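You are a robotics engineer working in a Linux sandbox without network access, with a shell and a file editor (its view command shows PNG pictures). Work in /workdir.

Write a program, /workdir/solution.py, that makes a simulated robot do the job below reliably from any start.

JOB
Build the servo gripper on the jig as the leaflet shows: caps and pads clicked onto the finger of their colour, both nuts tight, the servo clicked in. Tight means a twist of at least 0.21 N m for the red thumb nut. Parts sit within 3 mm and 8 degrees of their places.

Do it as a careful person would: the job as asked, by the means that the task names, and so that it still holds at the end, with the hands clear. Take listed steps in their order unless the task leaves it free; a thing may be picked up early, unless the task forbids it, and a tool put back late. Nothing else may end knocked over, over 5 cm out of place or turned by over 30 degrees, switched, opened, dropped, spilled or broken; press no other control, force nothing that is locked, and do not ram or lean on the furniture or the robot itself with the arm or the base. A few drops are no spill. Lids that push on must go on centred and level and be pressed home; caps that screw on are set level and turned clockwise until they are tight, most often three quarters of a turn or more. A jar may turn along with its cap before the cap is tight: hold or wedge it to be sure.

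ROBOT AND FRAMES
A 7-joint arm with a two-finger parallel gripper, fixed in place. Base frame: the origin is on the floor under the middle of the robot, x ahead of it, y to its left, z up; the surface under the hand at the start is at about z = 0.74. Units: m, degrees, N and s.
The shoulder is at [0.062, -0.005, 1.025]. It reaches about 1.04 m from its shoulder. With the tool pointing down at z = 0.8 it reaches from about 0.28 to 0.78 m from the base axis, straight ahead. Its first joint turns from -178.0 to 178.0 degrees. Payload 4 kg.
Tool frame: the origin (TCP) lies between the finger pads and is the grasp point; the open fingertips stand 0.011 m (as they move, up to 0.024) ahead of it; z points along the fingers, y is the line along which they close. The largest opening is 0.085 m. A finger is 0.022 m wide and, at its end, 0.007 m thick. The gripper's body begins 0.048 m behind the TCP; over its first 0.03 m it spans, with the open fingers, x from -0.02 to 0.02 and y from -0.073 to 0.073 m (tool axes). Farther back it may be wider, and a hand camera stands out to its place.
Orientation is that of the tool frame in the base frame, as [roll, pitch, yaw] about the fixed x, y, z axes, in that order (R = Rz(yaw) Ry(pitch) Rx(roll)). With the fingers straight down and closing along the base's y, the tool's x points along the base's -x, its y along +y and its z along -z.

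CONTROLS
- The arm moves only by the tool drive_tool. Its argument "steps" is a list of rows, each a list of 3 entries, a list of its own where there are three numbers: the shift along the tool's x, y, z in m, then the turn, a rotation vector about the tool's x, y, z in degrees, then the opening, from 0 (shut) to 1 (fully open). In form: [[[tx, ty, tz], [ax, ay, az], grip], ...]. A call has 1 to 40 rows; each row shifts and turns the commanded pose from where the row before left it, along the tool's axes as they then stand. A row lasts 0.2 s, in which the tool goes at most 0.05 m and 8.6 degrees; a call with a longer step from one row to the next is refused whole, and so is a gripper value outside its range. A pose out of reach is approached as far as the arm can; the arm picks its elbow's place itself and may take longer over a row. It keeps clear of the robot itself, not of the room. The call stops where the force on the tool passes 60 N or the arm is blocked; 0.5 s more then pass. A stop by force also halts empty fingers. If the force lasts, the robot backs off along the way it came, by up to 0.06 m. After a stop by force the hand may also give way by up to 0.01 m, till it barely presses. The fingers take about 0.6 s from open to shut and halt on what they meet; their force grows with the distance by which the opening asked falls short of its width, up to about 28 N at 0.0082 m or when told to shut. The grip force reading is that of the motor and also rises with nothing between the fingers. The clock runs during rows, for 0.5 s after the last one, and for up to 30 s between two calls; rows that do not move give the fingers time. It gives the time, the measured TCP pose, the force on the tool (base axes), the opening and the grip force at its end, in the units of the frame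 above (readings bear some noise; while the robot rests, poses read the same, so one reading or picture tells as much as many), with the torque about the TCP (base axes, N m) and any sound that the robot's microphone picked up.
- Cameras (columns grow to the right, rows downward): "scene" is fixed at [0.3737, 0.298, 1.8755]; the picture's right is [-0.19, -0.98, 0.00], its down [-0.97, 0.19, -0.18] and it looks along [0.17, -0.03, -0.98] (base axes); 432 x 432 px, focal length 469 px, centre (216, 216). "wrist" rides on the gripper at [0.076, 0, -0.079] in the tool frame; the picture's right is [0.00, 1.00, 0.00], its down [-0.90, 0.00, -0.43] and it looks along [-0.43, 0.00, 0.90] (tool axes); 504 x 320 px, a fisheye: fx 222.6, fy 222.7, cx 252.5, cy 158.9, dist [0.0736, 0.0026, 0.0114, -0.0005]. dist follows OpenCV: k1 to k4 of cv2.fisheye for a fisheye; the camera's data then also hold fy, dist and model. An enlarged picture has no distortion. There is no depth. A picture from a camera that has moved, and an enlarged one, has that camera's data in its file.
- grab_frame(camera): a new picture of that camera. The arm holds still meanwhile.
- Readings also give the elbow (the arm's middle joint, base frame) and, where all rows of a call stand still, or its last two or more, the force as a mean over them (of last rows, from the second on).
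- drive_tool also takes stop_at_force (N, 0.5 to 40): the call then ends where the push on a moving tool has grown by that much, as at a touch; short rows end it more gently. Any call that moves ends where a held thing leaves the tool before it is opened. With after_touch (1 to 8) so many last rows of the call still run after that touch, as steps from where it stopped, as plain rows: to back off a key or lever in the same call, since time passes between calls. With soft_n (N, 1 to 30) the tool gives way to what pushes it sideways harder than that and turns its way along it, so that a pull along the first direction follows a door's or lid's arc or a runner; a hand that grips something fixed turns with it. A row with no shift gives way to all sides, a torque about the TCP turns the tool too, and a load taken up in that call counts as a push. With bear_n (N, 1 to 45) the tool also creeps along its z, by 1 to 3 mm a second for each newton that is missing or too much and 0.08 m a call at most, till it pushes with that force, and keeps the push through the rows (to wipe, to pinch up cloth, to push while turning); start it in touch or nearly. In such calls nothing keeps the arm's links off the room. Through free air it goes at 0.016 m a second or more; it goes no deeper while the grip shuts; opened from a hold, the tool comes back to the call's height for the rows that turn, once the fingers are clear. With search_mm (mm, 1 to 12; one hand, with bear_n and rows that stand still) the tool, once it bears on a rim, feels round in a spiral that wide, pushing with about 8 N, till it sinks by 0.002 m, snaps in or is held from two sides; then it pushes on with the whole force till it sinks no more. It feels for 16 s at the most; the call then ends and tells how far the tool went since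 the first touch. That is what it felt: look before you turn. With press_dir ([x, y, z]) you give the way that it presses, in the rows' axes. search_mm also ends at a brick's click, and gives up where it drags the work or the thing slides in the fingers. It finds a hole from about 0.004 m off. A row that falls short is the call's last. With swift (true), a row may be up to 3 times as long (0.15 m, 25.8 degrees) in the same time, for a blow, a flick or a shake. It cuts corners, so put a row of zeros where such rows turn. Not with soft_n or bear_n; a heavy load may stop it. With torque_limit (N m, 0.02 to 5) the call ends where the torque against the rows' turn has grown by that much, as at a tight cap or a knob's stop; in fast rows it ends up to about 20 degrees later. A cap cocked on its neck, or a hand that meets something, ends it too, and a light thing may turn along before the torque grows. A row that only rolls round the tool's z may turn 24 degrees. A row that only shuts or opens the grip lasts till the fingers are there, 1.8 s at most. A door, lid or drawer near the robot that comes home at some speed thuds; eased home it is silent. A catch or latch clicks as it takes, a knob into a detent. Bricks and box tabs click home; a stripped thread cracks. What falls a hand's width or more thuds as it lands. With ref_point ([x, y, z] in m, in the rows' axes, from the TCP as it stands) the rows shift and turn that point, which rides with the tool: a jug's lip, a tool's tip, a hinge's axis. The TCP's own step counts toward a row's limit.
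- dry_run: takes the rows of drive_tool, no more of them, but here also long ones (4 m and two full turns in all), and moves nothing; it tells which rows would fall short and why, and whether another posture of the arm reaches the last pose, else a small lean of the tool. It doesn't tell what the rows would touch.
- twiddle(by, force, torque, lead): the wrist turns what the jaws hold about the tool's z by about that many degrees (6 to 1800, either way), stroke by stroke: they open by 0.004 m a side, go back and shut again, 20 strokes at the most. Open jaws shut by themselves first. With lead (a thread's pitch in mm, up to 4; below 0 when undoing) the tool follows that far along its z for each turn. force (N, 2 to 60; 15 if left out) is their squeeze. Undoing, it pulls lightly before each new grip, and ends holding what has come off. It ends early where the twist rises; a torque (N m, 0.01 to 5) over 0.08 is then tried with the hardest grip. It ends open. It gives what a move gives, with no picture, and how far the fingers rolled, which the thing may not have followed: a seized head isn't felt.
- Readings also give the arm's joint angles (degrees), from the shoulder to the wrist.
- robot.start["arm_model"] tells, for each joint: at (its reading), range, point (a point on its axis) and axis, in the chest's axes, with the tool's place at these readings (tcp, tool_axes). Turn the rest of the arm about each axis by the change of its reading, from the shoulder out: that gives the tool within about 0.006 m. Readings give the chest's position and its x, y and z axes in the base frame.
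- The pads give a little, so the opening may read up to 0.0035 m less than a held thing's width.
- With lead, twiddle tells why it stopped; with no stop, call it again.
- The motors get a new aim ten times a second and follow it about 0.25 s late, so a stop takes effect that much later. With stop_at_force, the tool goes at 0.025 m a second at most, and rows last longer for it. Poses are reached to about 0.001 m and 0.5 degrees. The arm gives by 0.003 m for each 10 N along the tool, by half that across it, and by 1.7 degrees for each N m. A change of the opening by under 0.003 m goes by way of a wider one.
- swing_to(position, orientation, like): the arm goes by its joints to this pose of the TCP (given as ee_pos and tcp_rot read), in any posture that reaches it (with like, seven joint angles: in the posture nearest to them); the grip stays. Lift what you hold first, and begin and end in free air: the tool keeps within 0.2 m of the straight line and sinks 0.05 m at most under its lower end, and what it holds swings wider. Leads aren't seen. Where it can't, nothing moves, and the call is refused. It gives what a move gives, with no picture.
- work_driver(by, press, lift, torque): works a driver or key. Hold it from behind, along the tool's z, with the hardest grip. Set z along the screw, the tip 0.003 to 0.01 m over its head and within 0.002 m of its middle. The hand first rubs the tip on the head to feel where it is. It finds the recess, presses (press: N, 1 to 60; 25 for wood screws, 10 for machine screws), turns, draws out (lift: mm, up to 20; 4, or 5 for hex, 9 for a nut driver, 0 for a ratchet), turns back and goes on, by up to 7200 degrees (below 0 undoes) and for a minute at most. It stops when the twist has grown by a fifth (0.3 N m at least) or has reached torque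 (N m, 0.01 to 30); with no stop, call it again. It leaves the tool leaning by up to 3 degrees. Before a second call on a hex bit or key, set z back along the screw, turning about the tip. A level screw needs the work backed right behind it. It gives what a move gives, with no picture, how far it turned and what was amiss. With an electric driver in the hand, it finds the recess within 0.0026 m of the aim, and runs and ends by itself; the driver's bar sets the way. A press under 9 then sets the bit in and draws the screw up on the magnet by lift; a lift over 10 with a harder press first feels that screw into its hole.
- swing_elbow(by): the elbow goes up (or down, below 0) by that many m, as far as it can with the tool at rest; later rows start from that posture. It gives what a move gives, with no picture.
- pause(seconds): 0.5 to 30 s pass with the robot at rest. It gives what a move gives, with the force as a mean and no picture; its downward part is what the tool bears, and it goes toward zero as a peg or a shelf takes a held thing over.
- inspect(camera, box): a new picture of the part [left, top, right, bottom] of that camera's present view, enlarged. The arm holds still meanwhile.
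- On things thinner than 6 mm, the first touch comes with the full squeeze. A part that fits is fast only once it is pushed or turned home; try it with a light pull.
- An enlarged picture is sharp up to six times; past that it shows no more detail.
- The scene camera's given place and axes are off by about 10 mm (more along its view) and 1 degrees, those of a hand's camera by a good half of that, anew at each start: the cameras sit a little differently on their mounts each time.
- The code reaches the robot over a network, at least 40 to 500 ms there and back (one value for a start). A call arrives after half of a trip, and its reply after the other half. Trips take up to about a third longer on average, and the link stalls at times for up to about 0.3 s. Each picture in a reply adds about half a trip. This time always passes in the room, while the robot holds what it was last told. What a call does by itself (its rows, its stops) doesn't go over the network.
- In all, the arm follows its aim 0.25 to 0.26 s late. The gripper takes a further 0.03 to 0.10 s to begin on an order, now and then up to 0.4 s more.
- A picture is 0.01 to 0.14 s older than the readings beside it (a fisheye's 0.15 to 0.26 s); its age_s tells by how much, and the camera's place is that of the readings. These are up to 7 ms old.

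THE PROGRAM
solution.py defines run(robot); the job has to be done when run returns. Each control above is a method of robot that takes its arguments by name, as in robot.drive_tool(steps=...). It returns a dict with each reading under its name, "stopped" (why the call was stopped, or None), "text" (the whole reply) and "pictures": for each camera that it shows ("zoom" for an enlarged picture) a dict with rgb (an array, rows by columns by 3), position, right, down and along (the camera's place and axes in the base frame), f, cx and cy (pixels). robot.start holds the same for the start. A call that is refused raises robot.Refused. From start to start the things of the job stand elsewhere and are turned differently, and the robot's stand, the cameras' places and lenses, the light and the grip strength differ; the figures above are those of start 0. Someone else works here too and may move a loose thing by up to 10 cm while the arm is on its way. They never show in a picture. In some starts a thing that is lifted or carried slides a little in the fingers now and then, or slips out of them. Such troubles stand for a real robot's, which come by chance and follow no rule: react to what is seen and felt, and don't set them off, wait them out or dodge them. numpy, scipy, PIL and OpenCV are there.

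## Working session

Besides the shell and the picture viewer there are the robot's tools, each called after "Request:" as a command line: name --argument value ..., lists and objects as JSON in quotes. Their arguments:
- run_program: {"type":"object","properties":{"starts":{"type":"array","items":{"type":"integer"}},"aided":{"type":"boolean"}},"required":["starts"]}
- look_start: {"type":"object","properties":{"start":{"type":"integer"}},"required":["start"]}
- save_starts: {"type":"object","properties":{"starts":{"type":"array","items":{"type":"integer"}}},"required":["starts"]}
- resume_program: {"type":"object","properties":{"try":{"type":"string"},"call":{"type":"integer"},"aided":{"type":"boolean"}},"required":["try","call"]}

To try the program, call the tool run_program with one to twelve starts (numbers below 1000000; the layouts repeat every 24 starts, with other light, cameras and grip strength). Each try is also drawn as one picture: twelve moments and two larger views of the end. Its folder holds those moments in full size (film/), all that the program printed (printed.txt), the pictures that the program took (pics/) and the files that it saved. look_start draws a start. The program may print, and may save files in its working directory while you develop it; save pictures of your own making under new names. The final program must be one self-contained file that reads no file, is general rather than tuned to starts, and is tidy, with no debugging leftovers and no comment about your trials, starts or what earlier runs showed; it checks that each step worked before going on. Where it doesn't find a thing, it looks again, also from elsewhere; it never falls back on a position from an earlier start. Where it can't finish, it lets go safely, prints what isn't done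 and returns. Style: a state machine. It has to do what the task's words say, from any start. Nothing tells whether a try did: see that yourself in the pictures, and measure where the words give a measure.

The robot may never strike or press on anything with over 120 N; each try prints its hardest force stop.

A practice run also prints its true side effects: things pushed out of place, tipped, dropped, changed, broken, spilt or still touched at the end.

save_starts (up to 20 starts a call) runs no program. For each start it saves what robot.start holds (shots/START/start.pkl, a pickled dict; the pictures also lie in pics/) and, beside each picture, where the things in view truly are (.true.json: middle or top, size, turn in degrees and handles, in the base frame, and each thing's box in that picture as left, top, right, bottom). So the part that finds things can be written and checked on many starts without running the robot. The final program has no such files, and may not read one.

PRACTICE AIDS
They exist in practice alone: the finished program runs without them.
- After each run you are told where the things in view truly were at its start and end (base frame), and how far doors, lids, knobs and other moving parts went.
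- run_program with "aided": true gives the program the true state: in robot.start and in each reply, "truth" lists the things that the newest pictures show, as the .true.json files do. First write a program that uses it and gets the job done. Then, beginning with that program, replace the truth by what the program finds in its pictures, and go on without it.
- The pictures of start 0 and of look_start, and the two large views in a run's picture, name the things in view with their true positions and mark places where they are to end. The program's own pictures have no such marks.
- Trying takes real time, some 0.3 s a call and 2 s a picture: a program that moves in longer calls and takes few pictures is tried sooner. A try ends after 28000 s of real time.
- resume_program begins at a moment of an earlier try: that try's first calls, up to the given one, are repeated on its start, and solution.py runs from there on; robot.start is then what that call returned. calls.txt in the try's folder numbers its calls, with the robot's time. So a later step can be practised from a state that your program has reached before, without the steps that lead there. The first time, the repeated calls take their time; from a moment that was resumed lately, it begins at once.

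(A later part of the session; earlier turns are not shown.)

```bash
cd /workdir && cat src/g_bench.py src/g_fallen.py
```

```text
# ---------------------------------------------------------------- what stands on the table

LEAFLET_WIDTH, LEAFLET_LENGTH, LEAFLET_SLOPE = 425.0, 300.0, 60.0
MAP_CELL = 5.0
LOW_CLUTTER, TALL_CLUTTER = 25.0, 130.0


class Bench:
    """The jig with what is built on it, the loose parts, the leaflet and whatever else is in the way."""

    def __init__(self, jig, palette, views):
        self.jig, self.palette = jig, palette
        self.plate = Thing(JIG, raised(jig, -JIG_HEIGHT))
        self.loose, self.built = [], []
        across, away = np.meshgrid(np.arange(-700, 600, MAP_CELL), np.arange(-300, 500, MAP_CELL))
        self.places = carry(self.plate.pose, np.dstack([across, away, 0 * away]))
        sights = [(view, palette.sort(view)) for view in views]
        table = np.any([self.charted(view, grown(grown(masks["table"], -4), 4)) for view, masks in sights], 0)
        pale = np.any([self.charted(view, masks["white"] & ~view.hand(6) & ~grown(self.plate.mask(view), 3))
                       for view, masks in sights], 0)
        self.board = self.find_leaflet(np.where(table, -1.0, 1.0 * pale))
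        _, labels, stats, _ = cv2.connectedComponentsWithStats(table.astype(np.uint8))
        hull = cv2.convexHull(cv2.findNonZero(np.uint8(labels == 1 + np.argmax(stats[1:, cv2.CC_STAT_AREA]))))[:, 0]
        self.edge = self.places[hull[:, 1], hull[:, 0], :2].astype(np.float32)
        self.clutter = grown(cv2.fillConvexPoly(np.zeros(table.shape, np.uint8), hull, 1), -3)
        self.clutter &= np.any([self.charted(view, ~view.hand(6)) for view in views], 0)
        for view in views:
            self.take_in(view)

    def charted(self, view, mask):
        return view.sample(mask.astype(np.float32), view.project(self.places)) > 0.5

    def find_leaflet(self, paleness):
        """Points on the leaflet's face, from the straight foot that it has on the table behind the jig."""
        cells = lattice(*[np.arange(-55, 56)] * 2)[:, ::-1] * MAP_CELL
        behind = carry(inverse(self.jig), self.places)[..., 1] > JIG_PLATE[:, 1].max()
        best = (0, None)
        for yaw in range(-40, 41, 2):
            x, y = (cells @ turn(0, 0, yaw)[:2, :2]).T
            beside = np.abs(x) - LEAFLET_WIDTH / 2
            weights = (np.abs(y) < 15) * (beside < 25) * np.where((y > 0) & (beside < 0), 1.0, -1.0)
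            score = cv2.filter2D(paleness, -1, weights.reshape(111, 111), borderType=cv2.BORDER_CONSTANT) * behind
            if score.max() > best[0]:
                best = (score.max(), flat(*self.places.reshape(-1, 3)[score.argmax()], yaw_of(self.jig) + yaw))
        if best[1] is None:
            raise Trouble("the leaflet isn't found")
        x, up = lattice(np.linspace(-1, 1, 89) * (LEAFLET_WIDTH / 2 + 6), np.linspace(0, LEAFLET_LENGTH, 41)).T
        return carry(best[1], np.c_[x, up[:, None] * direction(LEAFLET_SLOPE)] - (0, 3, 0))

    def take_in(self, view):
        """Brings the list of loose parts up to date with a picture, and returns the parts that it shows."""
        masks = self.palette.sort(view)
        known = grown(self.plate.mask(view), 2) | view.paint([self.board], 2)
        seen = ~view.hand(6) & ~(known & (masks["white"] | masks["black"]))
        for thing in self.built:
            seen &= ~thing.mask(view)
        for thing in list(self.loose):
            shape = thing.mask(view)
            whole = view.holds(view.project(carry(thing.pose, thing.kind.cloud))).mean() > 0.7
            if whole and (shape & seen & masks["table"]).sum() > (0.9 if thing.kind is SPACER else 0.6) * shape.sum():
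                self.loose.remove(thing)
        found = [thing for thing in find_things(view, masks, seen)
                 if self.on_table(thing.centre[None], -5) and self.enter(thing)]
        for thing in self.loose:
            known |= thing.mask(view)
        bare = grown(grown(masks["table"], -3), 3) | grown(known, 8)
        self.clutter &= ~self.charted(view, bare & ~view.hand(6))
        return found

    def enter(self, thing):
        """Lists a part unless a likelier one has its place."""
        rivals = [other for other in self.loose if thing.overlaps(other)]
        if any(other.rank > thing.rank + (0.15 if other.kind is thing.kind else 0) for other in rivals):
            return False
        self.loose = [other for other in self.loose if other not in rivals] + [thing]
        return True

    def obstacles(self, but=None, clutter=LOW_CLUTTER):
        """Points on the top of all that stands on the table. clutter: the height taken for unknown things."""
        things = [thing for thing in [self.plate] + self.built + self.loose if thing is not but]
        unknown = self.places[grown(grown(self.clutter, -1), 1)] + (0, 0, clutter)
        return np.vstack([self.board, unknown] + [carry(thing.pose, thing.kind.cloud) for thing in things])

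    def terrain(self, reach):
        """The map of the greatest height within so many cells."""
        points = self.obstacles(clutter=TALL_CLUTTER)
        heights = np.full(self.clutter.shape, TABLE_Z)
        np.maximum.at(heights, self.indices(points), points[:, 2])
        return ndimage.maximum_filter(heights, 2 * reach + 1)

    def on_table(self, points, margin):
        return all(cv2.pointPolygonTest(self.edge, (float(x), float(y)), True) > margin for x, y in points[:, :2])

    def indices(self, points):
        """The rows and the columns of the map at which these points lie."""
        cells = np.rint((points - self.places[0, 0]) @ self.plate.pose[:3, 1::-1] / MAP_CELL).astype(int)
        return tuple(np.clip(cells[..., k], 0, self.clutter.shape[k] - 1) for k in (0, 1))

    def was_bare(self, points):
        """Whether these points lie on the table, clear of the things that are not part of the job."""
        corners = np.column_stack(self.indices(at_height(self.edge, 0))[::-1]).astype(np.int32)
        top = cv2.fillConvexPoly(np.zeros(self.clutter.shape, np.uint8), corners, 1)
        return (grown(top, -1) & ~grown(grown(self.clutter, -1), 5))[self.indices(points)]


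# ---------------------------------------------------------------- finding a part that has fallen

def scenery(view, bench):
    """What a picture should show: a mask for each colour, the height at each pixel and where there are edges."""
    colours, faces = np.zeros((2, *view.shape), np.uint8)
    heights = np.full(view.shape, TABLE_Z, np.float32)
    names = ["table", "black", "white", "", *HUES]
    solids = [(thing, solid) for thing in [bench.plate] + bench.built + bench.loose for solid in thing.kind.solids]
    layers = [(thing.pose[2, 3] + z, number, z) for number, (thing, solid) in enumerate(solids)
              for z in np.linspace(solid.low, solid.high, 2 + int((solid.high - solid.low) / 1.5))]
    for height, number, z in sorted(layers):
        thing, solid = solids[number]
        pixels = view.project(carry(thing.pose, at_height(solid.outline, z)))
        outline = [np.clip(np.rint(pixels), -20000, 20000).astype(np.int32)]
        cv2.fillPoly(colours, outline, names.index(thing.kind.colour if solid.colour is None else solid.colour))
        cv2.fillPoly(faces, outline, 1 + 2 * number + int(z == solid.high))
        cv2.fillPoly(heights, outline, height)
    seams = cv2.morphologyEx(faces, cv2.MORPH_GRADIENT, np.ones((3, 3), np.uint8)) > 0
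    return {name: colours == index for index, name in enumerate(names)}, heights, seams


class Sight:
    """A picture, set against what is known to stand there: its evidence for a stray part of some kind."""

    def __init__(self, view, bench, kind, spot):
        self.view, self.kind, self.scale = view, kind, view.scale(spot)
        masks = bench.palette.sort(view)
        expected, self.heights, seams = scenery(view, bench)
        grey = masks["white"] | masks["black"] | masks["table"]
        usual = np.any([masks.get(name, grey) & grown(zone, 1.5 * self.scale) for name, zone in expected.items()], 0)
        ground = view.ground(lattice(*map(range, view.shape))[:, ::-1], TABLE_Z).reshape(*view.shape, 3)
        blind = view.hand(4) | view.paint([bench.board], 2) | (expected["table"] & ~bench.was_bare(ground))
        paints = [np.where(masks[name], np.where(usual, 0.1, 1), np.where(usual, -1, -0.3))
                  for name in (kind.colour, "white")]
        paints.append(np.where(np.any([masks[name] for name in HUES], 0), -1, np.where(usual, -0.1, 0.7)))
        self.paints = np.dstack(paints).astype(np.float32) * ~blind[..., None]
        self.edge_heights = np.where(blind | grown(seams, 0.7 * self.scale), np.inf, self.heights).astype(np.float32)
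        self.focus(1.0)

    def focus(self, blur):
        """Prepares the evidence, blurred by so many mm."""
        sigma = max(0.8, blur * self.scale)
        self.areas = np.dstack([cv2.GaussianBlur(self.paints, (0, 0), sigma), self.heights])
        down, across = np.gradient(cv2.GaussianBlur(self.view.level, (0, 0), sigma) * sigma, axis=(0, 1))
        self.edges = np.dstack([(down * down).sum(2), (down * across).sum(2), (across * across).sum(2),
                                self.edge_heights]).astype(np.float32)

    def scores(self, poses, count):
        """For each pose: the areas and the edges, in square mm, that speak for it less those that speak against it."""
        view, skin, creases = self.view, self.kind.skin[:count], self.kind.creases[:count]
        local = (inverse(view.pose) @ poses).astype(np.float32)
        eyes = -np.einsum("nij,ni->nj", local[:, :3, :3], local[:, :3, 3])

        def project(points):
            seen = (local[:, :3, :3].reshape(-1, 3) @ points.T).reshape(len(poses), 3, -1) + local[:, :3, 3:]
            return [seen[:, k] / seen[:, 2] * float(view.focal) + float(view.centre[k]) for k in (0, 1)]

        def facing(points, normals):
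            return (eyes @ normals.T - (points * normals).sum(1)) / np.linalg.norm(eyes, axis=1)[:, None]

        def read(image, points, pixels):
            values = cv2.remap(image, *pixels, cv2.INTER_NEAREST, borderValue=(0, 0, 0, np.inf))
            return values, poses[:, 2, :3] @ points.T + poses[:, 2, 3:] > values[..., 3] - 1.5

        values, shown = read(self.areas, skin[:, :3], project(skin[:, :3]))
        paint = values[:, np.arange(len(skin)), skin[:, 6].astype(int)]
        areas = (np.maximum(facing(skin[:, :3], skin[:, 3:6]), 0) * np.where(shown, paint, -0.1)).mean(1)
        points = creases[:, :3]
        pixels = project(points)
        x, y = (ahead - here for ahead, here in zip(project(points + creases[:, 3:6]), pixels))
        values, shown = read(self.edges, points, pixels)
        length = np.sqrt(x * x + y * y) + 1e-6
        strength = np.sqrt(np.abs(values[..., 0] * x * x - 2 * values[..., 1] * x * y + values[..., 2] * y * y)) / length
        shown &= np.maximum(facing(points, creases[:, 6:9]), facing(points, creases[:, 9:])) > 0.05
        edges = (shown * length * (strength / (strength + 0.04) - 0.35)).mean(1) / self.scale
        return areas * len(self.kind.skin) + 3 * edges * len(self.kind.creases)

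    def suspects(self):
        """Places where the picture has something like the part that is not known to be there, the likeliest first."""
        paint = self.paints[..., PAINTS.index(self.kind.solids[0].colour)]
        odd = cv2.GaussianBlur(np.float32(paint > 0.5), (0, 0), 4 * self.scale)
        spots = []
        while odd.max() > 0.15 and len(spots) < 3:
            row, column = np.unravel_index(odd.argmax(), odd.shape)
            spots.append(self.view.ground((column, row), self.heights[row, column] + 8)[0])
            cv2.circle(odd, (int(column), int(row)), int(self.scale * (self.kind.radius + 15)), 0, -1)
        return spots


def fallen_pose(sights, kind, spot):
    """The pose near the spot, in any attitude, that the pictures agree on best; and its score against the best possible."""
    random = np.random.default_rng(0)
    centre = flat(*kind.skin[:, :3].mean(0))
    size = kind.radius + 5

    def score(poses, count):
        return sum(sight.scores(poses @ inverse(centre), count) for sight in sights) / len(sights)

    def climb(poses, rounds, reach, count):
        for stride in np.geomspace(*reach, rounds):
            steps = random.normal(size=(24 * len(poses), 6)) * stride * np.repeat([0.7, 60 / size], 3)
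            steps *= random.random(steps.shape) < 0.6
            steps[::24] = 0
            tries = np.repeat(poses, 24, 0) @ nudges(steps)
            scores = score(tries, count).reshape(-1, 24)
            poses = tries[24 * np.arange(len(poses)) + scores.argmax(1)]
        return poses[np.argsort(-scores.max(1))]

    for sight in sights:
        sight.focus(2.0)
    poses = np.tile(np.eye(4), (6000, 1, 1))
    poses[:, :3, :3] = Rotation.random(len(poses), random_state=0).as_matrix()
    if kind.radius > 30:
        level = nudges(random.normal(size=(5000, 6)) * (0, 0, 0, 10, 10, 0))
        poses[:5000] = nudges(np.c_[np.zeros((5000, 5)), random.uniform(0, 360, 5000)]) @ level
    poses[:, :3, 3] = spot + random.normal(size=(len(poses), 3)) * (3 + size / 3, 3 + size / 3, 7)
    poses = climb(poses[np.argsort(-score(poses, 120))[:48]], 7, (5, 2), 150)
    for sight in sights:
        sight.focus(0.8)
    poses = climb(poses[:16], 7, (2.5, 0.8), 250)
    flips = nudges(np.c_[np.zeros((24, 3)), Rotation.create_group("O").as_rotvec(degrees=True)])
    poses = climb(np.vstack([poses[1:4], poses[0] @ flips]), 7, (2.5, 0.8), 250)
    for sight in sights:
        sight.focus(0.4)
    poses = climb(poses[:6], 10, (1.2, 0.25), 800)
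    return poses[0] @ inverse(centre), score(poses[:1], 2000)[0] / (len(kind.skin) / 4)
```

```bash
cd /workdir && cat src/h_plan.py
```

```text
# ---------------------------------------------------------------- planning grasps and ways

HOVER = 75.0
LEANS = (-28, -15, 0, 15, 30, 42, 52)
MOST_BANK, MOST_TWIST = 32, 165


def near(points, pose, reach):
    return points[np.linalg.norm(points[:, :2] - pose[:2, 3], axis=1) < reach]


def hand_boxes(width, inner):
    """The hand, by halves, as boxes open to the back: least and greatest x, least and greatest |y|, front z."""
    half, tip = width / 2, tip_depth(width)
    return [(-11, 11, inner, half + 7.5, tip + 0.5), (-11, 11, inner, half + 15, tip - 16),
            (-11, 11, inner, half + 24, tip - 24), (-20, 20, 0, half + 38, tip - 35),
            (-38, 38, 0, 74, -42), (30, 110, 0, 40, -52), (-80, 80, 0, 80, -130)]


def hand_points(width):
    """Points all over the hand, in the tool's frame."""
    def spread(low, high):
        return np.linspace(low, high, 2 + int((high - low) / 22))

    half = np.vstack([lattice(spread(back, front), spread(within, without), np.arange(low, -330, -35))
                      for back, front, within, without, low in hand_boxes(width, width / 2)])
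    return np.vstack([half, half * (1, -1, 1)])


def room(pose, width, points, inner=None):
    """How much room the hand has sideways at this pose and on its way in: by the fingertips, and elsewhere."""
    x, y, z = carry(inverse(pose), points).T
    y, gaps = np.abs(y), []
    for back, front, within, without, low in hand_boxes(width, width / 2 if inner is None else inner):
        level = (z < low) & (z > -330) & (y > within - 1)
        aside = np.maximum([np.maximum(back - x[level], x[level] - front), y[level] - without], 0)
        gaps.append(np.linalg.norm(aside, axis=0).min(initial=50))
    return gaps[0], min(gaps[1:])


def staleness(pose, tried):
    """A cost for a grasp that is like those that have failed."""
    return 6 * sum(np.abs(pose - other)[:3].dot((10, 10, 10, 1)).sum() < 8 for other in tried)


def righting(grip):
    """The lean and the bank of the tool that bring a part, held at grip, nearest to upright; and the tilt left."""
    x, y, z = grip[:3, 2]
    lean = np.clip(heading((-z, x)), LEANS[0], LEANS[-1]) if abs(y) < 0.9 else 0
    bank = np.clip(np.degrees(np.arcsin(np.clip(y, -1, 1))), -MOST_BANK, MOST_BANK)
    return lean, bank, angle_between(pointing_down(0, lean, bank) @ grip[:3, 2], UP)


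def pinches(kind, pose):
    """The holds on a part in any attitude: hold, middle of the gripped faces and the line to close along."""
    ends = [Hold((0, 0), 0, kind.height, 0, 4, middle=kind.height / 2)] if kind.radius < 30 or kind is LINK else []
    for hold in kind.holds + ends:
        if hold in ends:
            lines = [pose[:3, 2]]
        elif hold.across is not None:
            lines = [pose[:3, :2] @ direction(hold.across)]
        else:
            level = heading(pose[2, :2]) + 90
            lines = [pose[:3, :2] @ direction(level + angle) for angle in range(0, 180, 20)]
        for line in lines:
            if abs(line[2]) < 0.75:
                yield from ((hold, carry(pose, (*hold.point, hold.middle)), way * line) for way in (1, -1))


@dataclass
class Grasp:
    """A tool pose, the grip that the part has then and the opening to come in with. builds: it can be fitted so."""
    hold: Hold
    pose: np.ndarray
    grip: np.ndarray
    opening: float
    cost: float
    builds: bool

    @property
    def hover(self):
        return self.pose @ flat(0, 0, -HOVER)


class Planner:
    """Chooses grasps, places to put a part down and ways through the air."""

    def __init__(self, model, bench):
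        self.model, self.bench = model, bench

    def strain(self, pose, lift=HOVER):
        """A cost for how awkward a pose is for the arm; infinite out of reach."""
        twist = abs(self.model.twist(pose))
        if twist > MOST_TWIST or not (self.model.in_span(pose) and self.model.in_span(pose @ flat(0, 0, -lift))):
            return np.inf
        inward = max(0, twist - 100) * max(0, 420 - self.model.radius(pose[:3, 3])) / 1500
        return twist / 60 + max(0, twist - 150) / 10 + inward

    @staticmethod
    def tool_at(pose, hold, across, lean=0.0):
        """The tool's pose for a hold on a part at this pose."""
        rotation = pointing_down(yaw_of(pose) + across - 90, lean)
        tip = carry(pose, (*hold.point, hold.height + 11 * np.sin(np.radians(lean))))
        return frame(tip - rotation[:, 2] * tip_depth(hold.width - 2), rotation)

    @staticmethod
    def directions(hold):
        if hold.across is None:
            return np.arange(0, 360, 15.0)
        return hold.across + np.array([0, 180])

    def crowding(self, pose, width, low, tall, inner=None):
        """The play that the open fingers can have on each side, and a cost for how tight the place is."""
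        tips, body = room(pose, width, low, inner)
        play = min(5.0, tips / 2)
        if play < 1.2 or body < 1:
            return play, np.inf
        doubt = 8 if room(pose, width, tall)[1] < 5 else 0
        return play, 1.5 * (5 - play) + max(0, 15 - body) / 2 + doubt

    def surroundings(self, pose, but=None):
        return [near(self.bench.obstacles(but, height), pose, 330) for height in (LOW_CLUTTER, TALL_CLUTTER)]

    def seat(self, kind, hold, grip, target, around=None):
        """How to set a part, held at grip in the tool, on its target: cost, the part's pose and the fingers' play."""
        around = around or self.surroundings(target)
        options = []
        for yaw in np.arange(0, 360, 15.0 if kind.period == 0 else kind.period):
            place = target @ flat(0, 0, 0, yaw)
            tool = place @ inverse(grip)
            cost = self.strain(tool)
            play, tight = self.crowding(tool, hold.width, *around) if cost < np.inf else (0, 0)
            options.append((cost + tight, place, play))
        return min(options, key=lambda option: option[0])

    def grasp(self, thing, target, tried=()):
        """The best grasp for fitting the part; failing that, one to fetch it to a better place."""
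        kind, around, there = thing.kind, self.surroundings(thing.pose, thing), self.surroundings(target)
        options = []
        for hold in kind.holds:
            for across in self.directions(hold) if hold.builds else ():
                pose = self.tool_at(thing.pose, hold, across)
                option = self.rate(hold, pose, thing.pose, hold.width, around, tried, True)
                if option.cost < np.inf and hold.across is not None:
                    option.cost += self.seat(kind, hold, option.grip, target, there)[0]
                options.append(option)
        if min(option.cost for option in options) > 18:
            options += [option for hold in kind.holds for option in self.fetches(thing, hold, around, tried)]
        best = min(options, key=lambda option: option.cost)
        return best if best.cost < np.inf else None

    def rate(self, hold, pose, part, width, around, tried, builds):
        cost, play = hold.cost + self.strain(pose), 0
        if cost < np.inf:
            play, tight = self.crowding(pose, width, *around, inner=hold.width / 2)
            cost += tight + staleness(pose, tried)
        return Grasp(hold, pose, inverse(pose) @ part, width + 2 * play, cost, builds)

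    def fetches(self, thing, hold, around, tried):
        """Grasps that lean to reach farther. A bar may be taken askew: it turns as the fingers shut."""
        skews = (0, -15, 15, -30, 30, -45, 45, -60, 60) if hold.across is not None and hold.builds else (0,)
        for skew in skews:
            width = hold.width / np.cos(np.radians(skew)) + 22 * abs(np.tan(np.radians(skew)))
            turned = thing.pose @ flat(*hold.point, 0, skew) @ inverse(flat(*hold.point, 0))
            struck = (thing.kind.top(carry(inverse(turned), around[0])) > 0).any()
            if skew and (struck or width > FULL_OPENING - 6):
                continue
            for across in self.directions(hold) + skew:
                poses = (self.tool_at(thing.pose, hold, across, lean) for lean in (0, 12, 22, 32, 42, 52))
                pose = next((pose for pose in poses if self.strain(pose) < np.inf), None)
                if pose is not None:
                    option = self.rate(hold, pose, turned, width, around, tried, False)
                    option.cost += 18 + tilt_of(pose) / 5 + abs(skew) / 4
                    yield option

    def rescue(self, thing, tried):
        """The grasp on a fallen part that lets it be put down nearest to upright, or None."""
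        body = carry(thing.pose, thing.kind.skin[:1500, :3])
        around = near(self.bench.obstacles(), thing.pose, 250)
        options = []
        for hold, middle, line in pinches(thing.kind, thing.pose):
            slope = np.degrees(np.arcsin(line[2]))
            for bank, lean in lattice(np.unique(np.clip([0, slope], -MOST_BANK, MOST_BANK)), LEANS):
                rotation = pointing_down(heading(line) + 90, lean, bank)
                grip = inverse(frame(middle, rotation)) @ thing.pose
                cost = hold.cost / 2 + righting(grip)[2] / 4 + abs(slope - bank) / 3 + (abs(lean) + abs(bank)) / 12
                for depth, shift in lattice((8, 5, 3, 1.5, 0, -2), (0, -6, 6)):
                    pose = frame(middle, rotation) @ flat(shift, 0, depth - tip_depth(hold.width - 2))
                    options.append((cost + max(0, 6 - depth) ** 2 / 5 + abs(shift) / 4, hold, pose))
        best = Grasp(None, None, None, 0, np.inf, False)
        for cost, hold, pose in sorted(options, key=lambda option: option[0]):
            if cost >= best.cost:
                break
            x, y, z = carry(inverse(pose), body).T
            between = y[(np.abs(x) < 12) & (z < tip_depth(hold.width))]
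            lowest = carry(pose, hand_points(hold.width - 2))[:, 2].min()
            if len(between) == 0 or lowest < max(body[:, 2].min(), TABLE_Z) + 0.3:
                continue
            pose = pose @ flat(0, (between.max() + between.min()) / 2, 0)
            width = max(np.ptp(between), hold.width)
            cost += self.strain(pose) + staleness(pose, tried) + (width - hold.width) / 3
            for play in (6, 4, 2.5, 1.5) if cost < best.cost else ():
                opening = width + 2 * play
                if opening < FULL_OPENING and min(room(pose, opening, np.vstack([around, body]), width / 2 + 1.1)) > 0.8:
                    option = Grasp(hold, pose, inverse(pose) @ thing.pose, opening, cost + 18 / play, False)
                    best = min(best, option, key=lambda grasp: grasp.cost)
                    break
        return best if best.hold else None

    def parking(self, kind, hold, grip, start, target):
        """The tool's pose at which a part, held at grip, rests on a free and handy place of the table."""
        bench, options = self.bench, []
        obstacles = cKDTree(bench.obstacles()[:, :2])
        spots = carry(bench.plate.pose, at_height(lattice(np.arange(-450, 451, 15), np.arange(-180, 260, 15)), 0))
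        radii = np.linalg.norm(spots[:, :2] - self.model.shoulder[:2], axis=1)
        spots = spots[(radii > 380) & (radii < 660) & (obstacles.query(spots[:, :2])[0] > 20)]
        resting = frame(rotation=pointing_down(0, *righting(grip)[:2]))
        body = carry(resting @ grip, kind.skin[:, :3])
        lowest = min(body[:, 2].min(), carry(resting, hand_points(hold.width))[:, 2].min() + 0.5)
        resting = flat(*-body.mean(0)[:2], -lowest) @ resting
        outline = at_height(rim(cv2.convexHull(np.float32(body - body.mean(0))[:, :2].copy())[:, 0], 8), 0)
        for spot in spots:
            for twist in (0, -40, 40, -80, 80):
                place = flat(*spot, self.model.azimuth(spot) + twist)
                space = obstacles.query(carry(place, outline)[:, :2])[0].min()
                if space > 12:
                    way = apart(place, start) + apart(place, bench.jig)
                    options.append((max(0, 35 - space) / 2 + way / 60 + abs(twist) / 80, place))
        best = (np.inf, None)
        for cost, place in sorted(options, key=lambda option: option[0]):
            if cost >= best[0]:
                break
            tool = place @ resting
            cost += self.strain(tool) + self.awkwardness(kind, tool @ grip, target)
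            if cost < best[0] and bench.on_table(carry(place, outline), 20):
                cost += self.crowding(tool, hold.width + 10, *self.surroundings(tool), inner=0)[1]
                best = min(best, (cost, tool), key=lambda option: option[0])
        if best[1] is None:
            raise Trouble(f"there is no free place for the {kind.name}")
        return best[1]

    def awkwardness(self, kind, pose, target):
        """A cost for a part that would lie turned so far from its target that the wrist can't make up for it."""
        if kind.period < 360 or tilt_of(pose) > 20:
            return 0
        hold = kind.holds[0]
        return min(20, *(sum(self.strain(self.tool_at(place, hold, across)) for place in (pose, target))
                         for across in self.directions(hold)))

    def viewpoints(self, camera, spot, distance):
        """Up to three poses from which the camera sees a spot from different sides."""
        terrain, hand, options = self.bench.terrain(2), hand_points(FULL_OPENING), []
        for twist, lean, extra in lattice((0, -90, 90), (0, 15, 30, 45), (0, 60)):
            for slant, side in ((30, 0), (-5, 0), (0, -27), (0, 27), (18, -27), (18, 27)):
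                pose = camera.pose_to_see(spot, distance + extra, self.model.azimuth(spot) + twist, lean, slant, side)
                ray = (carry(pose, camera.mount[:3, 3]) - spot) / (distance + extra)
                cost = self.strain(pose, 20) + lean / 20 + extra / 20 + abs(angle_between(ray, UP) - 27) / 5
                if cost < np.inf and self.lift_needed(terrain, pose, hand) < -5:
                    options.append((cost, ray, pose))
        chosen = []
        while options and len(chosen) < 3:
            costs = [cost - min([50] + [angle_between(ray, other[1]) for other in chosen]) / 4
                     for cost, ray, _ in options]
            chosen.append(options.pop(int(np.argmin(costs))))
        return [pose for _, _, pose in chosen]

    def lift_needed(self, terrain, pose, points):
        """How much higher the tool has to be for points that ride with it to pass over the terrain."""
        points = carry(pose, points)
        return (terrain[self.bench.indices(points)] + 8 - points[:, 2]).max()

    def way(self, arm, goal, load=None):
        """Poses that lead to the goal round the arm's base and over what is in the way. load: a part and its grip."""
        points = hand_points(arm.opening if load is None else arm.gap)
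        if load:
            points = np.vstack([points, carry(load[1], load[0].skin[:600, :3])])
        options = []
        for reach in (2, 1):
            terrain = self.bench.terrain(reach)
            for pull in (0, 90, 180):
                poses = [arm.aim] + self.bowed(arm.aim, arm.line(arm.aim, goal, 30, 7, ease=2), pull)
                needed = ndimage.maximum_filter1d([max(0, self.lift_needed(terrain, p, points)) for p in poses], 3)
                rows = np.arange(len(poses))
                lifts = (needed - 12 * np.abs(rows - rows[:, None])).max(1)
                poses = [raised(pose, lift) for pose, lift in zip(poses, lifts)]
                astray = sum(not self.model.in_span(pose) for pose in poses)
                options.append((pull + lifts.max() - 80 * reach + 300 * astray, poses))
        return min(options, key=lambda option: option[0])[1]

    def bowed(self, start, poses, pull):
        """Bends a straight way so that it keeps its distance from the arm's base, less pull in the middle."""
        axis = self.model.shoulder[:2]
        ends = [pose[:2, 3] - axis for pose in (start, poses[-1])]
        length = np.linalg.norm(ends[1] - ends[0])
        if length < 60:
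            return poses
        bent = []
        for pose in poses:
            share = np.linalg.norm(pose[:2, 3] - start[:2, 3]) / length
            radius = self.model.radius(pose[:3, 3]) - min(pull, length / 3) * np.sin(np.pi * share)
            least = min(330, (1 - share) * np.linalg.norm(ends[0]) + share * np.linalg.norm(ends[1]))
            place = axis + max(radius, least) * direction(self.model.azimuth(pose[:3, 3]))
            bent.append(frame((*place, pose[2, 3]), pose[:3, :3]))
        return bent
```

```bash
cd /workdir && cat src/i_build.py
```

```text
# ---------------------------------------------------------------- the state machine

SURVEY_HEIGHT = TABLE_Z + 290
SURVEY_SPOTS = [(0, 150), (-300, 180), (-280, -60), (0, -120), (270, -60), (280, 180)]
CALIBRATION_VIEWS = [(0, 24, 290, 12, 125), (100, 0, 260, 20, 125), (0, 0, 280, 25, 125), (-100, 0, 260, 20, 125),
                     (-55, 0, 160, 25, 75)]
SEARCH_SPOTS = [(x, y) for x in (-450, -300, -150, 0, 170, 340) for y in (-110, 50, 210)]
ABOVE_PINS = 12.0
STROKE, PITCH, TIGHT = 300.0, 1.0, 0.3
MOST_ATTEMPTS, MOST_TROUBLES, MOST_STROKES = 16, 8, 14


class Builder:
    """Each state is a method that returns the next state, or None at the end."""

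    def __init__(self, robot):
        self.arm = Arm(robot)
        self.model = self.arm.model
        self.camera = Camera(robot, self.arm)
        self.todo = list(LEAFLET)
        self.frames, self.doubts = {}, []
        self.bench = self.grasp = self.trouble = None
        self.begin_step()

    def begin_step(self):
        self.tried, self.unsearched, self.last_seen = [], list(SEARCH_SPOTS), None
        self.suspects, self.examined, self.fallen = [], [], False
        self.attempts = self.troubles = 0

    def run(self):
        state = self.find_jig
        while state:
            try:
                state = state()
            except (Trouble, self.arm.robot.Refused) as trouble:
                self.trouble, self.troubles = trouble, self.troubles + 1
                if self.troubles > MOST_TROUBLES + 2:
                    state = self.report
                elif self.troubles > MOST_TROUBLES or self.bench is None:
                    state = self.give_up
                else:
                    state = self.lost if isinstance(trouble, Dropped) else self.recover

    # ------------------------------------------------------------ getting to know the place

    def find_jig(self):
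        start = self.model.azimuth(self.arm.pose[:3, 3])
        for offset in (0, 45, -45, 90, -90):
            azimuth = start + offset
            pose = frame((*self.model.shoulder[:2] + 400 * direction(azimuth), SURVEY_HEIGHT + 10),
                         pointing_down(azimuth, 15))
            if offset or not self.arm.swing(pose):
                self.arm.move(pose)
            for guess in jig_guesses(self.camera.wide(190)):
                if self.model.radius(guess[:3, 3]) < 750:
                    view = self.camera.look(carry(guess, at_height(box((0, 0), 110, 140), 0)))
                    for yaw in (0, 180):
                        trace = trace_jig(view, guess @ flat(0, 0, 0, yaw) @ flat(*-JIG.middle))
                        if trace:
                            self.frames["jig"] = flat(*trace[0][:2, 3], TABLE_Z + JIG_HEIGHT, yaw_of(trace[0]))
                            return self.calibrate
        raise Trouble("the jig isn't found")

    def calibrate(self):
        jig, views, traces = self.frames["jig"], [], []
        middle = carry(jig, JIG.middle)
        for twist, lean, distance, slant, half in CALIBRATION_VIEWS:
            pose = self.camera.pose_to_see(middle, distance, self.model.azimuth(middle) + twist, lean, slant)
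            if self.model.posture(pose) is None or self.arm.move(pose, ease=3):
                continue
            self.arm.rest()
            view = self.camera.look(carry(jig, at_height(box(JIG.middle[:2], min(half, 95), half), 0)))
            self.camera.average_mount(view)
            trace = trace_jig(view, jig)
            if trace:
                views.append(view)
                traces.append(trace[1])
                if len(views) >= 3:
                    self.camera.error, jig, miss = calibrate(views, traces, jig)
        if len(views) < 3 or miss > 0.3:
            raise Trouble("the camera can't be calibrated on the jig")
        self.frames["jig"], self.palette = jig, Palette(views[0], jig)
        return self.survey

    def vantage(self, spot, height=SURVEY_HEIGHT - TABLE_Z):
        """A pose, high above everything, from which the camera has a spot of the table in view."""
        azimuth = self.model.azimuth(spot)
        lean = np.clip((self.model.radius(spot) - 400) / 12, 0, 28)
        pose = self.camera.pose_to_see(spot, height + 100, azimuth, lean, 10)
        radius = np.clip(self.model.radius(pose[:3, 3]), 300, 640)
        return frame((*self.model.shoulder[:2] + radius * direction(azimuth), TABLE_Z + height), pose[:3, :3])

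    def survey(self):
        jig, views = self.frames["jig"], []
        self.arm.move(raised(self.arm.aim, 120))
        for spot in SURVEY_SPOTS:
            self.arm.move(self.vantage(carry(jig, (*spot, -JIG_HEIGHT))))
            self.arm.rest()
            views.append(self.camera.wide(160))
        self.bench = Bench(jig, self.palette, views)
        self.planner = Planner(self.model, self.bench)
        return self.choose

    # ------------------------------------------------------------ taking a part

    @property
    def target(self):
        return self.frames[self.step.on] @ self.step.place

    def travel(self, goal, load=None):
        first, *level = self.planner.way(self.arm, goal, load)
        up = self.arm.line(self.arm.aim, first, 30, ease=1) if first[2, 3] > self.arm.aim[2, 3] + 1 else []
        stopped = self.arm.follow(up + level + self.arm.line(level[-1], goal, 30, ease=2))
        if stopped:
            raise Trouble(stopped)

    def unwind(self):
        """Brings the arm, with the hand empty, back to its usual posture."""
        azimuth = self.model.azimuth(self.frames["jig"][:3, 3])
        place = (*self.model.shoulder[:2] + 400 * direction(azimuth), SURVEY_HEIGHT + 10)
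        self.travel(frame(place, pointing_down(azimuth + self.arm.twist)))
        if not self.arm.swing(frame(place, pointing_down(azimuth))):
            raise Trouble("the arm can't get back to its usual posture")
        return self.choose

    def choose(self):
        if not self.todo:
            return self.finish
        if self.arm.wound_up:
            return self.unwind
        self.step = self.todo[0]
        if self.suspects:
            return self.examine
        things = [thing for thing in self.bench.loose if thing.kind is self.step.kind and not self.fallen]
        plans = [(self.planner.grasp(thing, self.target, self.tried), thing) for thing in things]
        plans = [(grasp, thing) for grasp, thing in plans if grasp]
        if not plans:
            return self.search
        self.grasp, self.thing = min(plans, key=lambda plan: plan[0].cost - 100 * min(plan[1].score, 0.8)
                                     + apart(plan[1].pose, self.target) / 100)
        return self.approach

    def search(self):
        """Looks at one more patch of the table, beginning where the part was last seen."""
        if not self.unsearched:
            self.trouble = f"no {self.step.kind.name} is found that the hand can take"
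            return self.give_up
        jig = self.frames["jig"]
        start = carry(inverse(jig), self.arm.aim[:3, 3] if self.last_seen is None else self.last_seen)[:2]
        spot = min(self.unsearched, key=lambda spot: np.linalg.norm(spot - start))
        self.unsearched.remove(spot)
        self.arm.opening = FULL_OPENING
        self.travel(self.vantage(carry(jig, (*spot, -JIG_HEIGHT)), 220))
        return self.look_round

    def look_round(self):
        """Notes what lies below the camera, and the places where the part may lie out of its upright pose."""
        bench, kind = self.bench, self.step.kind
        self.arm.rest()
        view = self.camera.wide(130)
        twins = [thing for thing in bench.loose if thing.kind is kind]
        new = [thing for thing in bench.take_in(view) if thing.kind is kind and not any(map(thing.overlaps, twins))]
        if self.fallen:
            bench.loose = [thing for thing in bench.loose if thing not in new]
        if self.fallen or not new:
            sight = Sight(view, bench, kind, view.ground(view.centre, TABLE_Z)[0])
            self.suspects = [spot for spot in [thing.centre + 8 * UP for thing in new] + sight.suspects()
                             if self.model.radius(spot) < 950]
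        return self.choose

    def examine(self):
        """Looks at a suspect place from several sides, to learn whether and how the part lies there."""
        kind, spot, sights = self.step.kind, self.suspects.pop(0), []
        if any(np.linalg.norm((spot - other)[:2]) < 15 for other in self.examined):
            return self.choose
        self.examined.append(spot)
        self.arm.opening = FULL_OPENING
        for pose in self.planner.viewpoints(self.camera, spot, 160 + kind.radius):
            self.travel(pose)
            self.arm.rest()
            view = self.camera.look(spot + (1.2 * kind.radius + 25) * np.vstack([np.eye(3)[:2], -np.eye(3)[:2]]))
            sights.append(Sight(view, self.bench, kind, spot))
        pose, score = fallen_pose(sights, kind, spot) if len(sights) > 1 else (None, 0)
        if score < 0.35:
            return self.choose
        self.thing, self.suspects, self.examined = Thing(kind, pose), [], []
        self.fallen = angle_between(pose[:3, 2], UP) > (20 if kind.radius < 30 else 4) or pose[2, 3] > TABLE_Z + 4
        if self.fallen:
            return self.rescue
        self.thing.pose = flat(*self.thing.centre[:2], TABLE_Z, yaw_of(pose)) @ flat(*-kind.middle)
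        self.bench.loose.append(self.thing)
        return self.choose

    def rescue(self):
        """Prepares to take a fallen part to a free place and stand it up there."""
        self.count_attempt()
        self.suspects = [carry(self.thing.pose, self.thing.kind.skin[:, :3].mean(0))]
        self.grasp = self.planner.rescue(self.thing, self.tried)
        if self.grasp is None:
            raise Trouble(f"the fallen {self.thing.kind.name} can't be gripped")
        return self.pick

    def count_attempt(self):
        self.attempts += 1
        if self.attempts > MOST_ATTEMPTS:
            self.troubles = MOST_TROUBLES
            raise Trouble(f"the {self.step.kind.name} can't be taken and fitted")

    def approach(self):
        """Looks at the part again from close above it."""
        bench, expected = self.bench, self.thing
        self.count_attempt()
        self.arm.opening, self.last_seen = FULL_OPENING, expected.centre
        self.travel(self.grasp.hover)
        self.arm.rest()
        view = self.camera.look(carry(expected.pose, expected.kind.corners(30)))
        bench.loose.remove(expected)
        things = [thing for thing in bench.take_in(view)
                  if thing.kind is expected.kind and np.linalg.norm(thing.centre - expected.centre) < 30]
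        self.thing = min(things or [expected], key=lambda thing: np.linalg.norm(thing.centre - expected.centre))
        self.thing.pose, share = settle(view, self.thing)
        bench.loose = [thing for thing in bench.loose if thing is not self.thing]
        if share < (0.4 if things else 0.55):
            bench.take_in(self.camera.wide(170))
            return self.choose
        bench.loose = [thing for thing in bench.loose if not thing.overlaps(self.thing)] + [self.thing]
        self.grasp = self.planner.grasp(self.thing, self.target, self.tried)
        if self.grasp is None:
            return self.choose
        return self.pick if apart(self.grasp.hover, self.arm.aim) < 25 else self.approach

    def pick(self):
        arm, grasp, thing = self.arm, self.grasp, self.thing
        arm.opening = grasp.opening
        self.travel(grasp.hover)
        x, y, z = carry(grasp.grip, thing.kind.skin[:, :3]).T
        top = z[(np.abs(x) < 12) & (np.abs(y) > grasp.hold.width / 2 - 3)].min(initial=tip_depth(grasp.opening) - 8)
        above = grasp.pose @ flat(0, 0, top - tip_depth(grasp.opening) - 6)
        touched = arm.feel(above, 5, 5)
        if not touched:
            arm.trim(above, 1.0)
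            touched = arm.feel(grasp.pose, 4, 2.5) and np.linalg.norm(arm.pose[:3, 3] - grasp.pose[:3, 3]) > 2.5
        if not touched:
            arm.grip(0)
        if touched or not grasp.hold.width - 5 < arm.gap < grasp.hold.width + (3 if grasp.builds else 15):
            self.tried.append(grasp.pose)
            arm.grip(grasp.opening)
            arm.move(grasp.hover)
            return self.choose
        self.bench.loose = [other for other in self.bench.loose if other is not thing]
        off = (inverse(grasp.pose) @ arm.pose)[:3, 3]
        self.grip, self.misses, arm.loaded = flat(-off[0], 0, -off[2]) @ grasp.grip, 0, True
        arm.move(raised(arm.aim, 30), 8, 0)
        return self.carry_over if grasp.builds else self.park

    def park(self):
        """Puts the part down where it is easy to grip."""
        arm, kind = self.arm, self.step.kind
        tool = self.planner.parking(kind, self.grasp.hold, self.grip, arm.aim, self.target)
        self.travel(raised(tool, 30), (kind, self.grip))
        if not arm.feel(raised(tool, 4), 4, 5):
            arm.feel(raised(tool, -2), 3, 1.5)
        arm.grip(arm.gap + 14)
        arm.move(arm.aim @ flat(0, 0, -HOVER), 25)
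        place = tool @ self.grip
        if self.fallen or tilt_of(place) > 5:
            self.fallen, self.suspects = True, [carry(place, kind.skin[:, :3].mean(0))]
            self.last_seen, self.unsearched = self.suspects[0], list(SEARCH_SPOTS)
        else:
            self.bench.loose.append(Thing(kind, flat(*place[:2, 3], TABLE_Z, yaw_of(place)), 0.8))
        return self.choose

    # ------------------------------------------------------------ fitting it

    def carry_over(self):
        cost, self.place, self.play = self.planner.seat(self.step.kind, self.grasp.hold, self.grip, self.target)
        self.travel(raised(self.place @ inverse(self.grip), self.step.lead + ABOVE_PINS), (self.step.kind, self.grip))
        return self.align

    def align(self):
        """Measures how the part sits in the fingers."""
        kind = self.step.kind
        self.arm.rest()
        view = self.camera.look(carry(self.arm.pose @ self.grip, kind.corners(12)))
        self.grip, share = held_pose(view, kind, self.grip)
        self.seat = self.place @ inverse(self.grip)
        if tilt_of(self.seat) > 8:
            raise Trouble(f"the {kind.name} has slid too far in the fingers")
        return self.insert

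    def height(self):
        """How far the held part still is above its place."""
        return self.arm.pose[2, 3] - self.seat[2, 3]

    def insert(self):
        arm, step = self.arm, self.step
        arm.heard = ""
        above = raised(self.seat, step.lead + 2)
        if not arm.feel(above, 3, 2.5):
            arm.trim(above, 0.6)
            if not arm.feel(raised(self.seat, step.lead - 3.5), 6, 1.2) and step.fit != "screw":
                if arm.force[2] < 3 or self.height() < step.lead - 2.2:
                    arm.feel(raised(self.seat, -2), 8, 2)
        self.misses += 1
        if self.misses % 2 == 0 and self.height() > 3 and step.fit != "screw":
            arm.follow([arm.aim] * 3, bear_n=10, search_mm=4)
        if self.height() < (step.lead + 0.5 if step.fit == "screw" else 3):
            return {"loose": self.release, "click": self.click, "screw": self.screw}[step.fit]
        arm.move(raised(arm.aim, self.seat[2, 3] + step.lead + ABOVE_PINS - arm.aim[2, 3]), 5)
        if self.misses >= 4:
            raise Trouble(f"the {step.kind.name} doesn't go in")
        return self.align

    def click(self):
        """Presses the part home till it is heard to snap."""
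        arm = self.arm
        for depth, force in ((10, 20), (25, 35)):
            arm.feel(raised(self.seat, -depth), force, 1.5)
            if "snap" in arm.heard or "click" in arm.heard:
                return self.release
        raise Trouble(f"the {self.step.kind.name} doesn't click in")

    def screw(self):
        """Runs the nut down, stroke by stroke, till it bears on the cover."""
        arm, width, turned = self.arm, self.grasp.hold.width, 0
        for _ in range(MOST_STROKES):
            sweep = STROKE / 2 + arm.joints[6]
            bears = arm.roll(sweep, np.clip(self.height(), 0, sweep / 360 * PITCH), torque_limit=0.12)
            turned += 0 if bears else sweep
            arm.grip(width + 8)
            if bears and turned > 180 * self.step.lead / PITCH:
                arm.roll(30 * round(arm.joints[6] / 30 - 1) or 30)
                return self.tighten
            arm.roll(-STROKE)
            arm.grip(width - 3.5)
            if arm.gap < width - 2.8:
                raise Dropped("the nut has come off its stud")
        self.doubts.append("a thumb nut doesn't run down")
        return self.release

    def tighten(self):
        arm = self.arm
        for _ in range(3):
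            reply = arm.call("twiddle", by=300, force=15, torque=TIGHT, lead=PITCH)
            arm.opening = arm.gap
            if "rose to the torque" in reply["text"]:
                return self.release
        self.doubts.append("a thumb nut isn't tight")
        return self.release

    def release(self):
        arm = self.arm
        arm.move(raised(arm.aim, max(0, arm.pose[2, 3] - arm.aim[2, 3])), 3, 0)
        arm.grip(self.grasp.hold.width + 2 * max(self.play, 2))
        arm.move(raised(arm.aim, 60), 15)
        return self.check

    def check(self):
        kind = self.step.kind
        self.arm.grip(FULL_OPENING)
        view = self.camera.look(carry(self.place, kind.corners(12)))
        pose, share = locate(view, kind, self.place)
        self.frames[kind.name] = pose if share > 0.5 and apart(pose, self.place) < 1.2 else self.place
        self.bench.built.append(Thing(kind, self.place))
        self.todo.pop(0)
        self.begin_step()
        return self.choose

    # ------------------------------------------------------------ troubles and the end

    def lost(self):
        """Looks for a part that has left the fingers."""
        arm = self.arm
        self.last_seen, self.unsearched = carry(arm.pose @ self.grip, self.step.kind.middle), list(SEARCH_SPOTS)
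        self.fallen, self.suspects, self.examined = True, [], []
        arm.grip(arm.opening)
        arm.move(raised(arm.aim, 50))
        arm.opening = FULL_OPENING
        self.travel(self.vantage(np.r_[self.last_seen[:2], TABLE_Z], 200))
        return self.look_round

    def recover(self):
        """Rises clear of whatever stopped the step, puts down what is held and begins the step anew."""
        arm = self.arm
        arm.move(raised(arm.aim, 30), 10)
        if abs(arm.joints[6]) > MOST_TWIST - 10:
            arm.roll(25 * np.sign(arm.joints[6]), rate=8)
        if self.grasp:
            self.tried.append(self.grasp.pose)
        return self.park if arm.loaded else self.choose

    def give_up(self):
        arm = self.arm
        if arm.loaded:
            arm.feel(raised(arm.aim, TABLE_Z - arm.aim[2, 3]), 4, 5)
            arm.grip(arm.gap + 10)
        arm.move(raised(arm.aim, max(0, SURVEY_HEIGHT - 100 - arm.aim[2, 3])), 15)
        return self.report

    def finish(self):
        self.travel(self.vantage(self.frames["jig"][:3, 3]))
        return self.report

    def report(self):
        if self.todo:
            print(f"Stopped: {self.trouble}. Not fitted: {', '.join(step.kind.name for step in self.todo)}.")
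        elif self.doubts:
            print(f"All parts are on, but: {'; '.join(self.doubts)}.")
        else:
            print("The gripper is built.")


def run(robot):
    Builder(robot).run()
```

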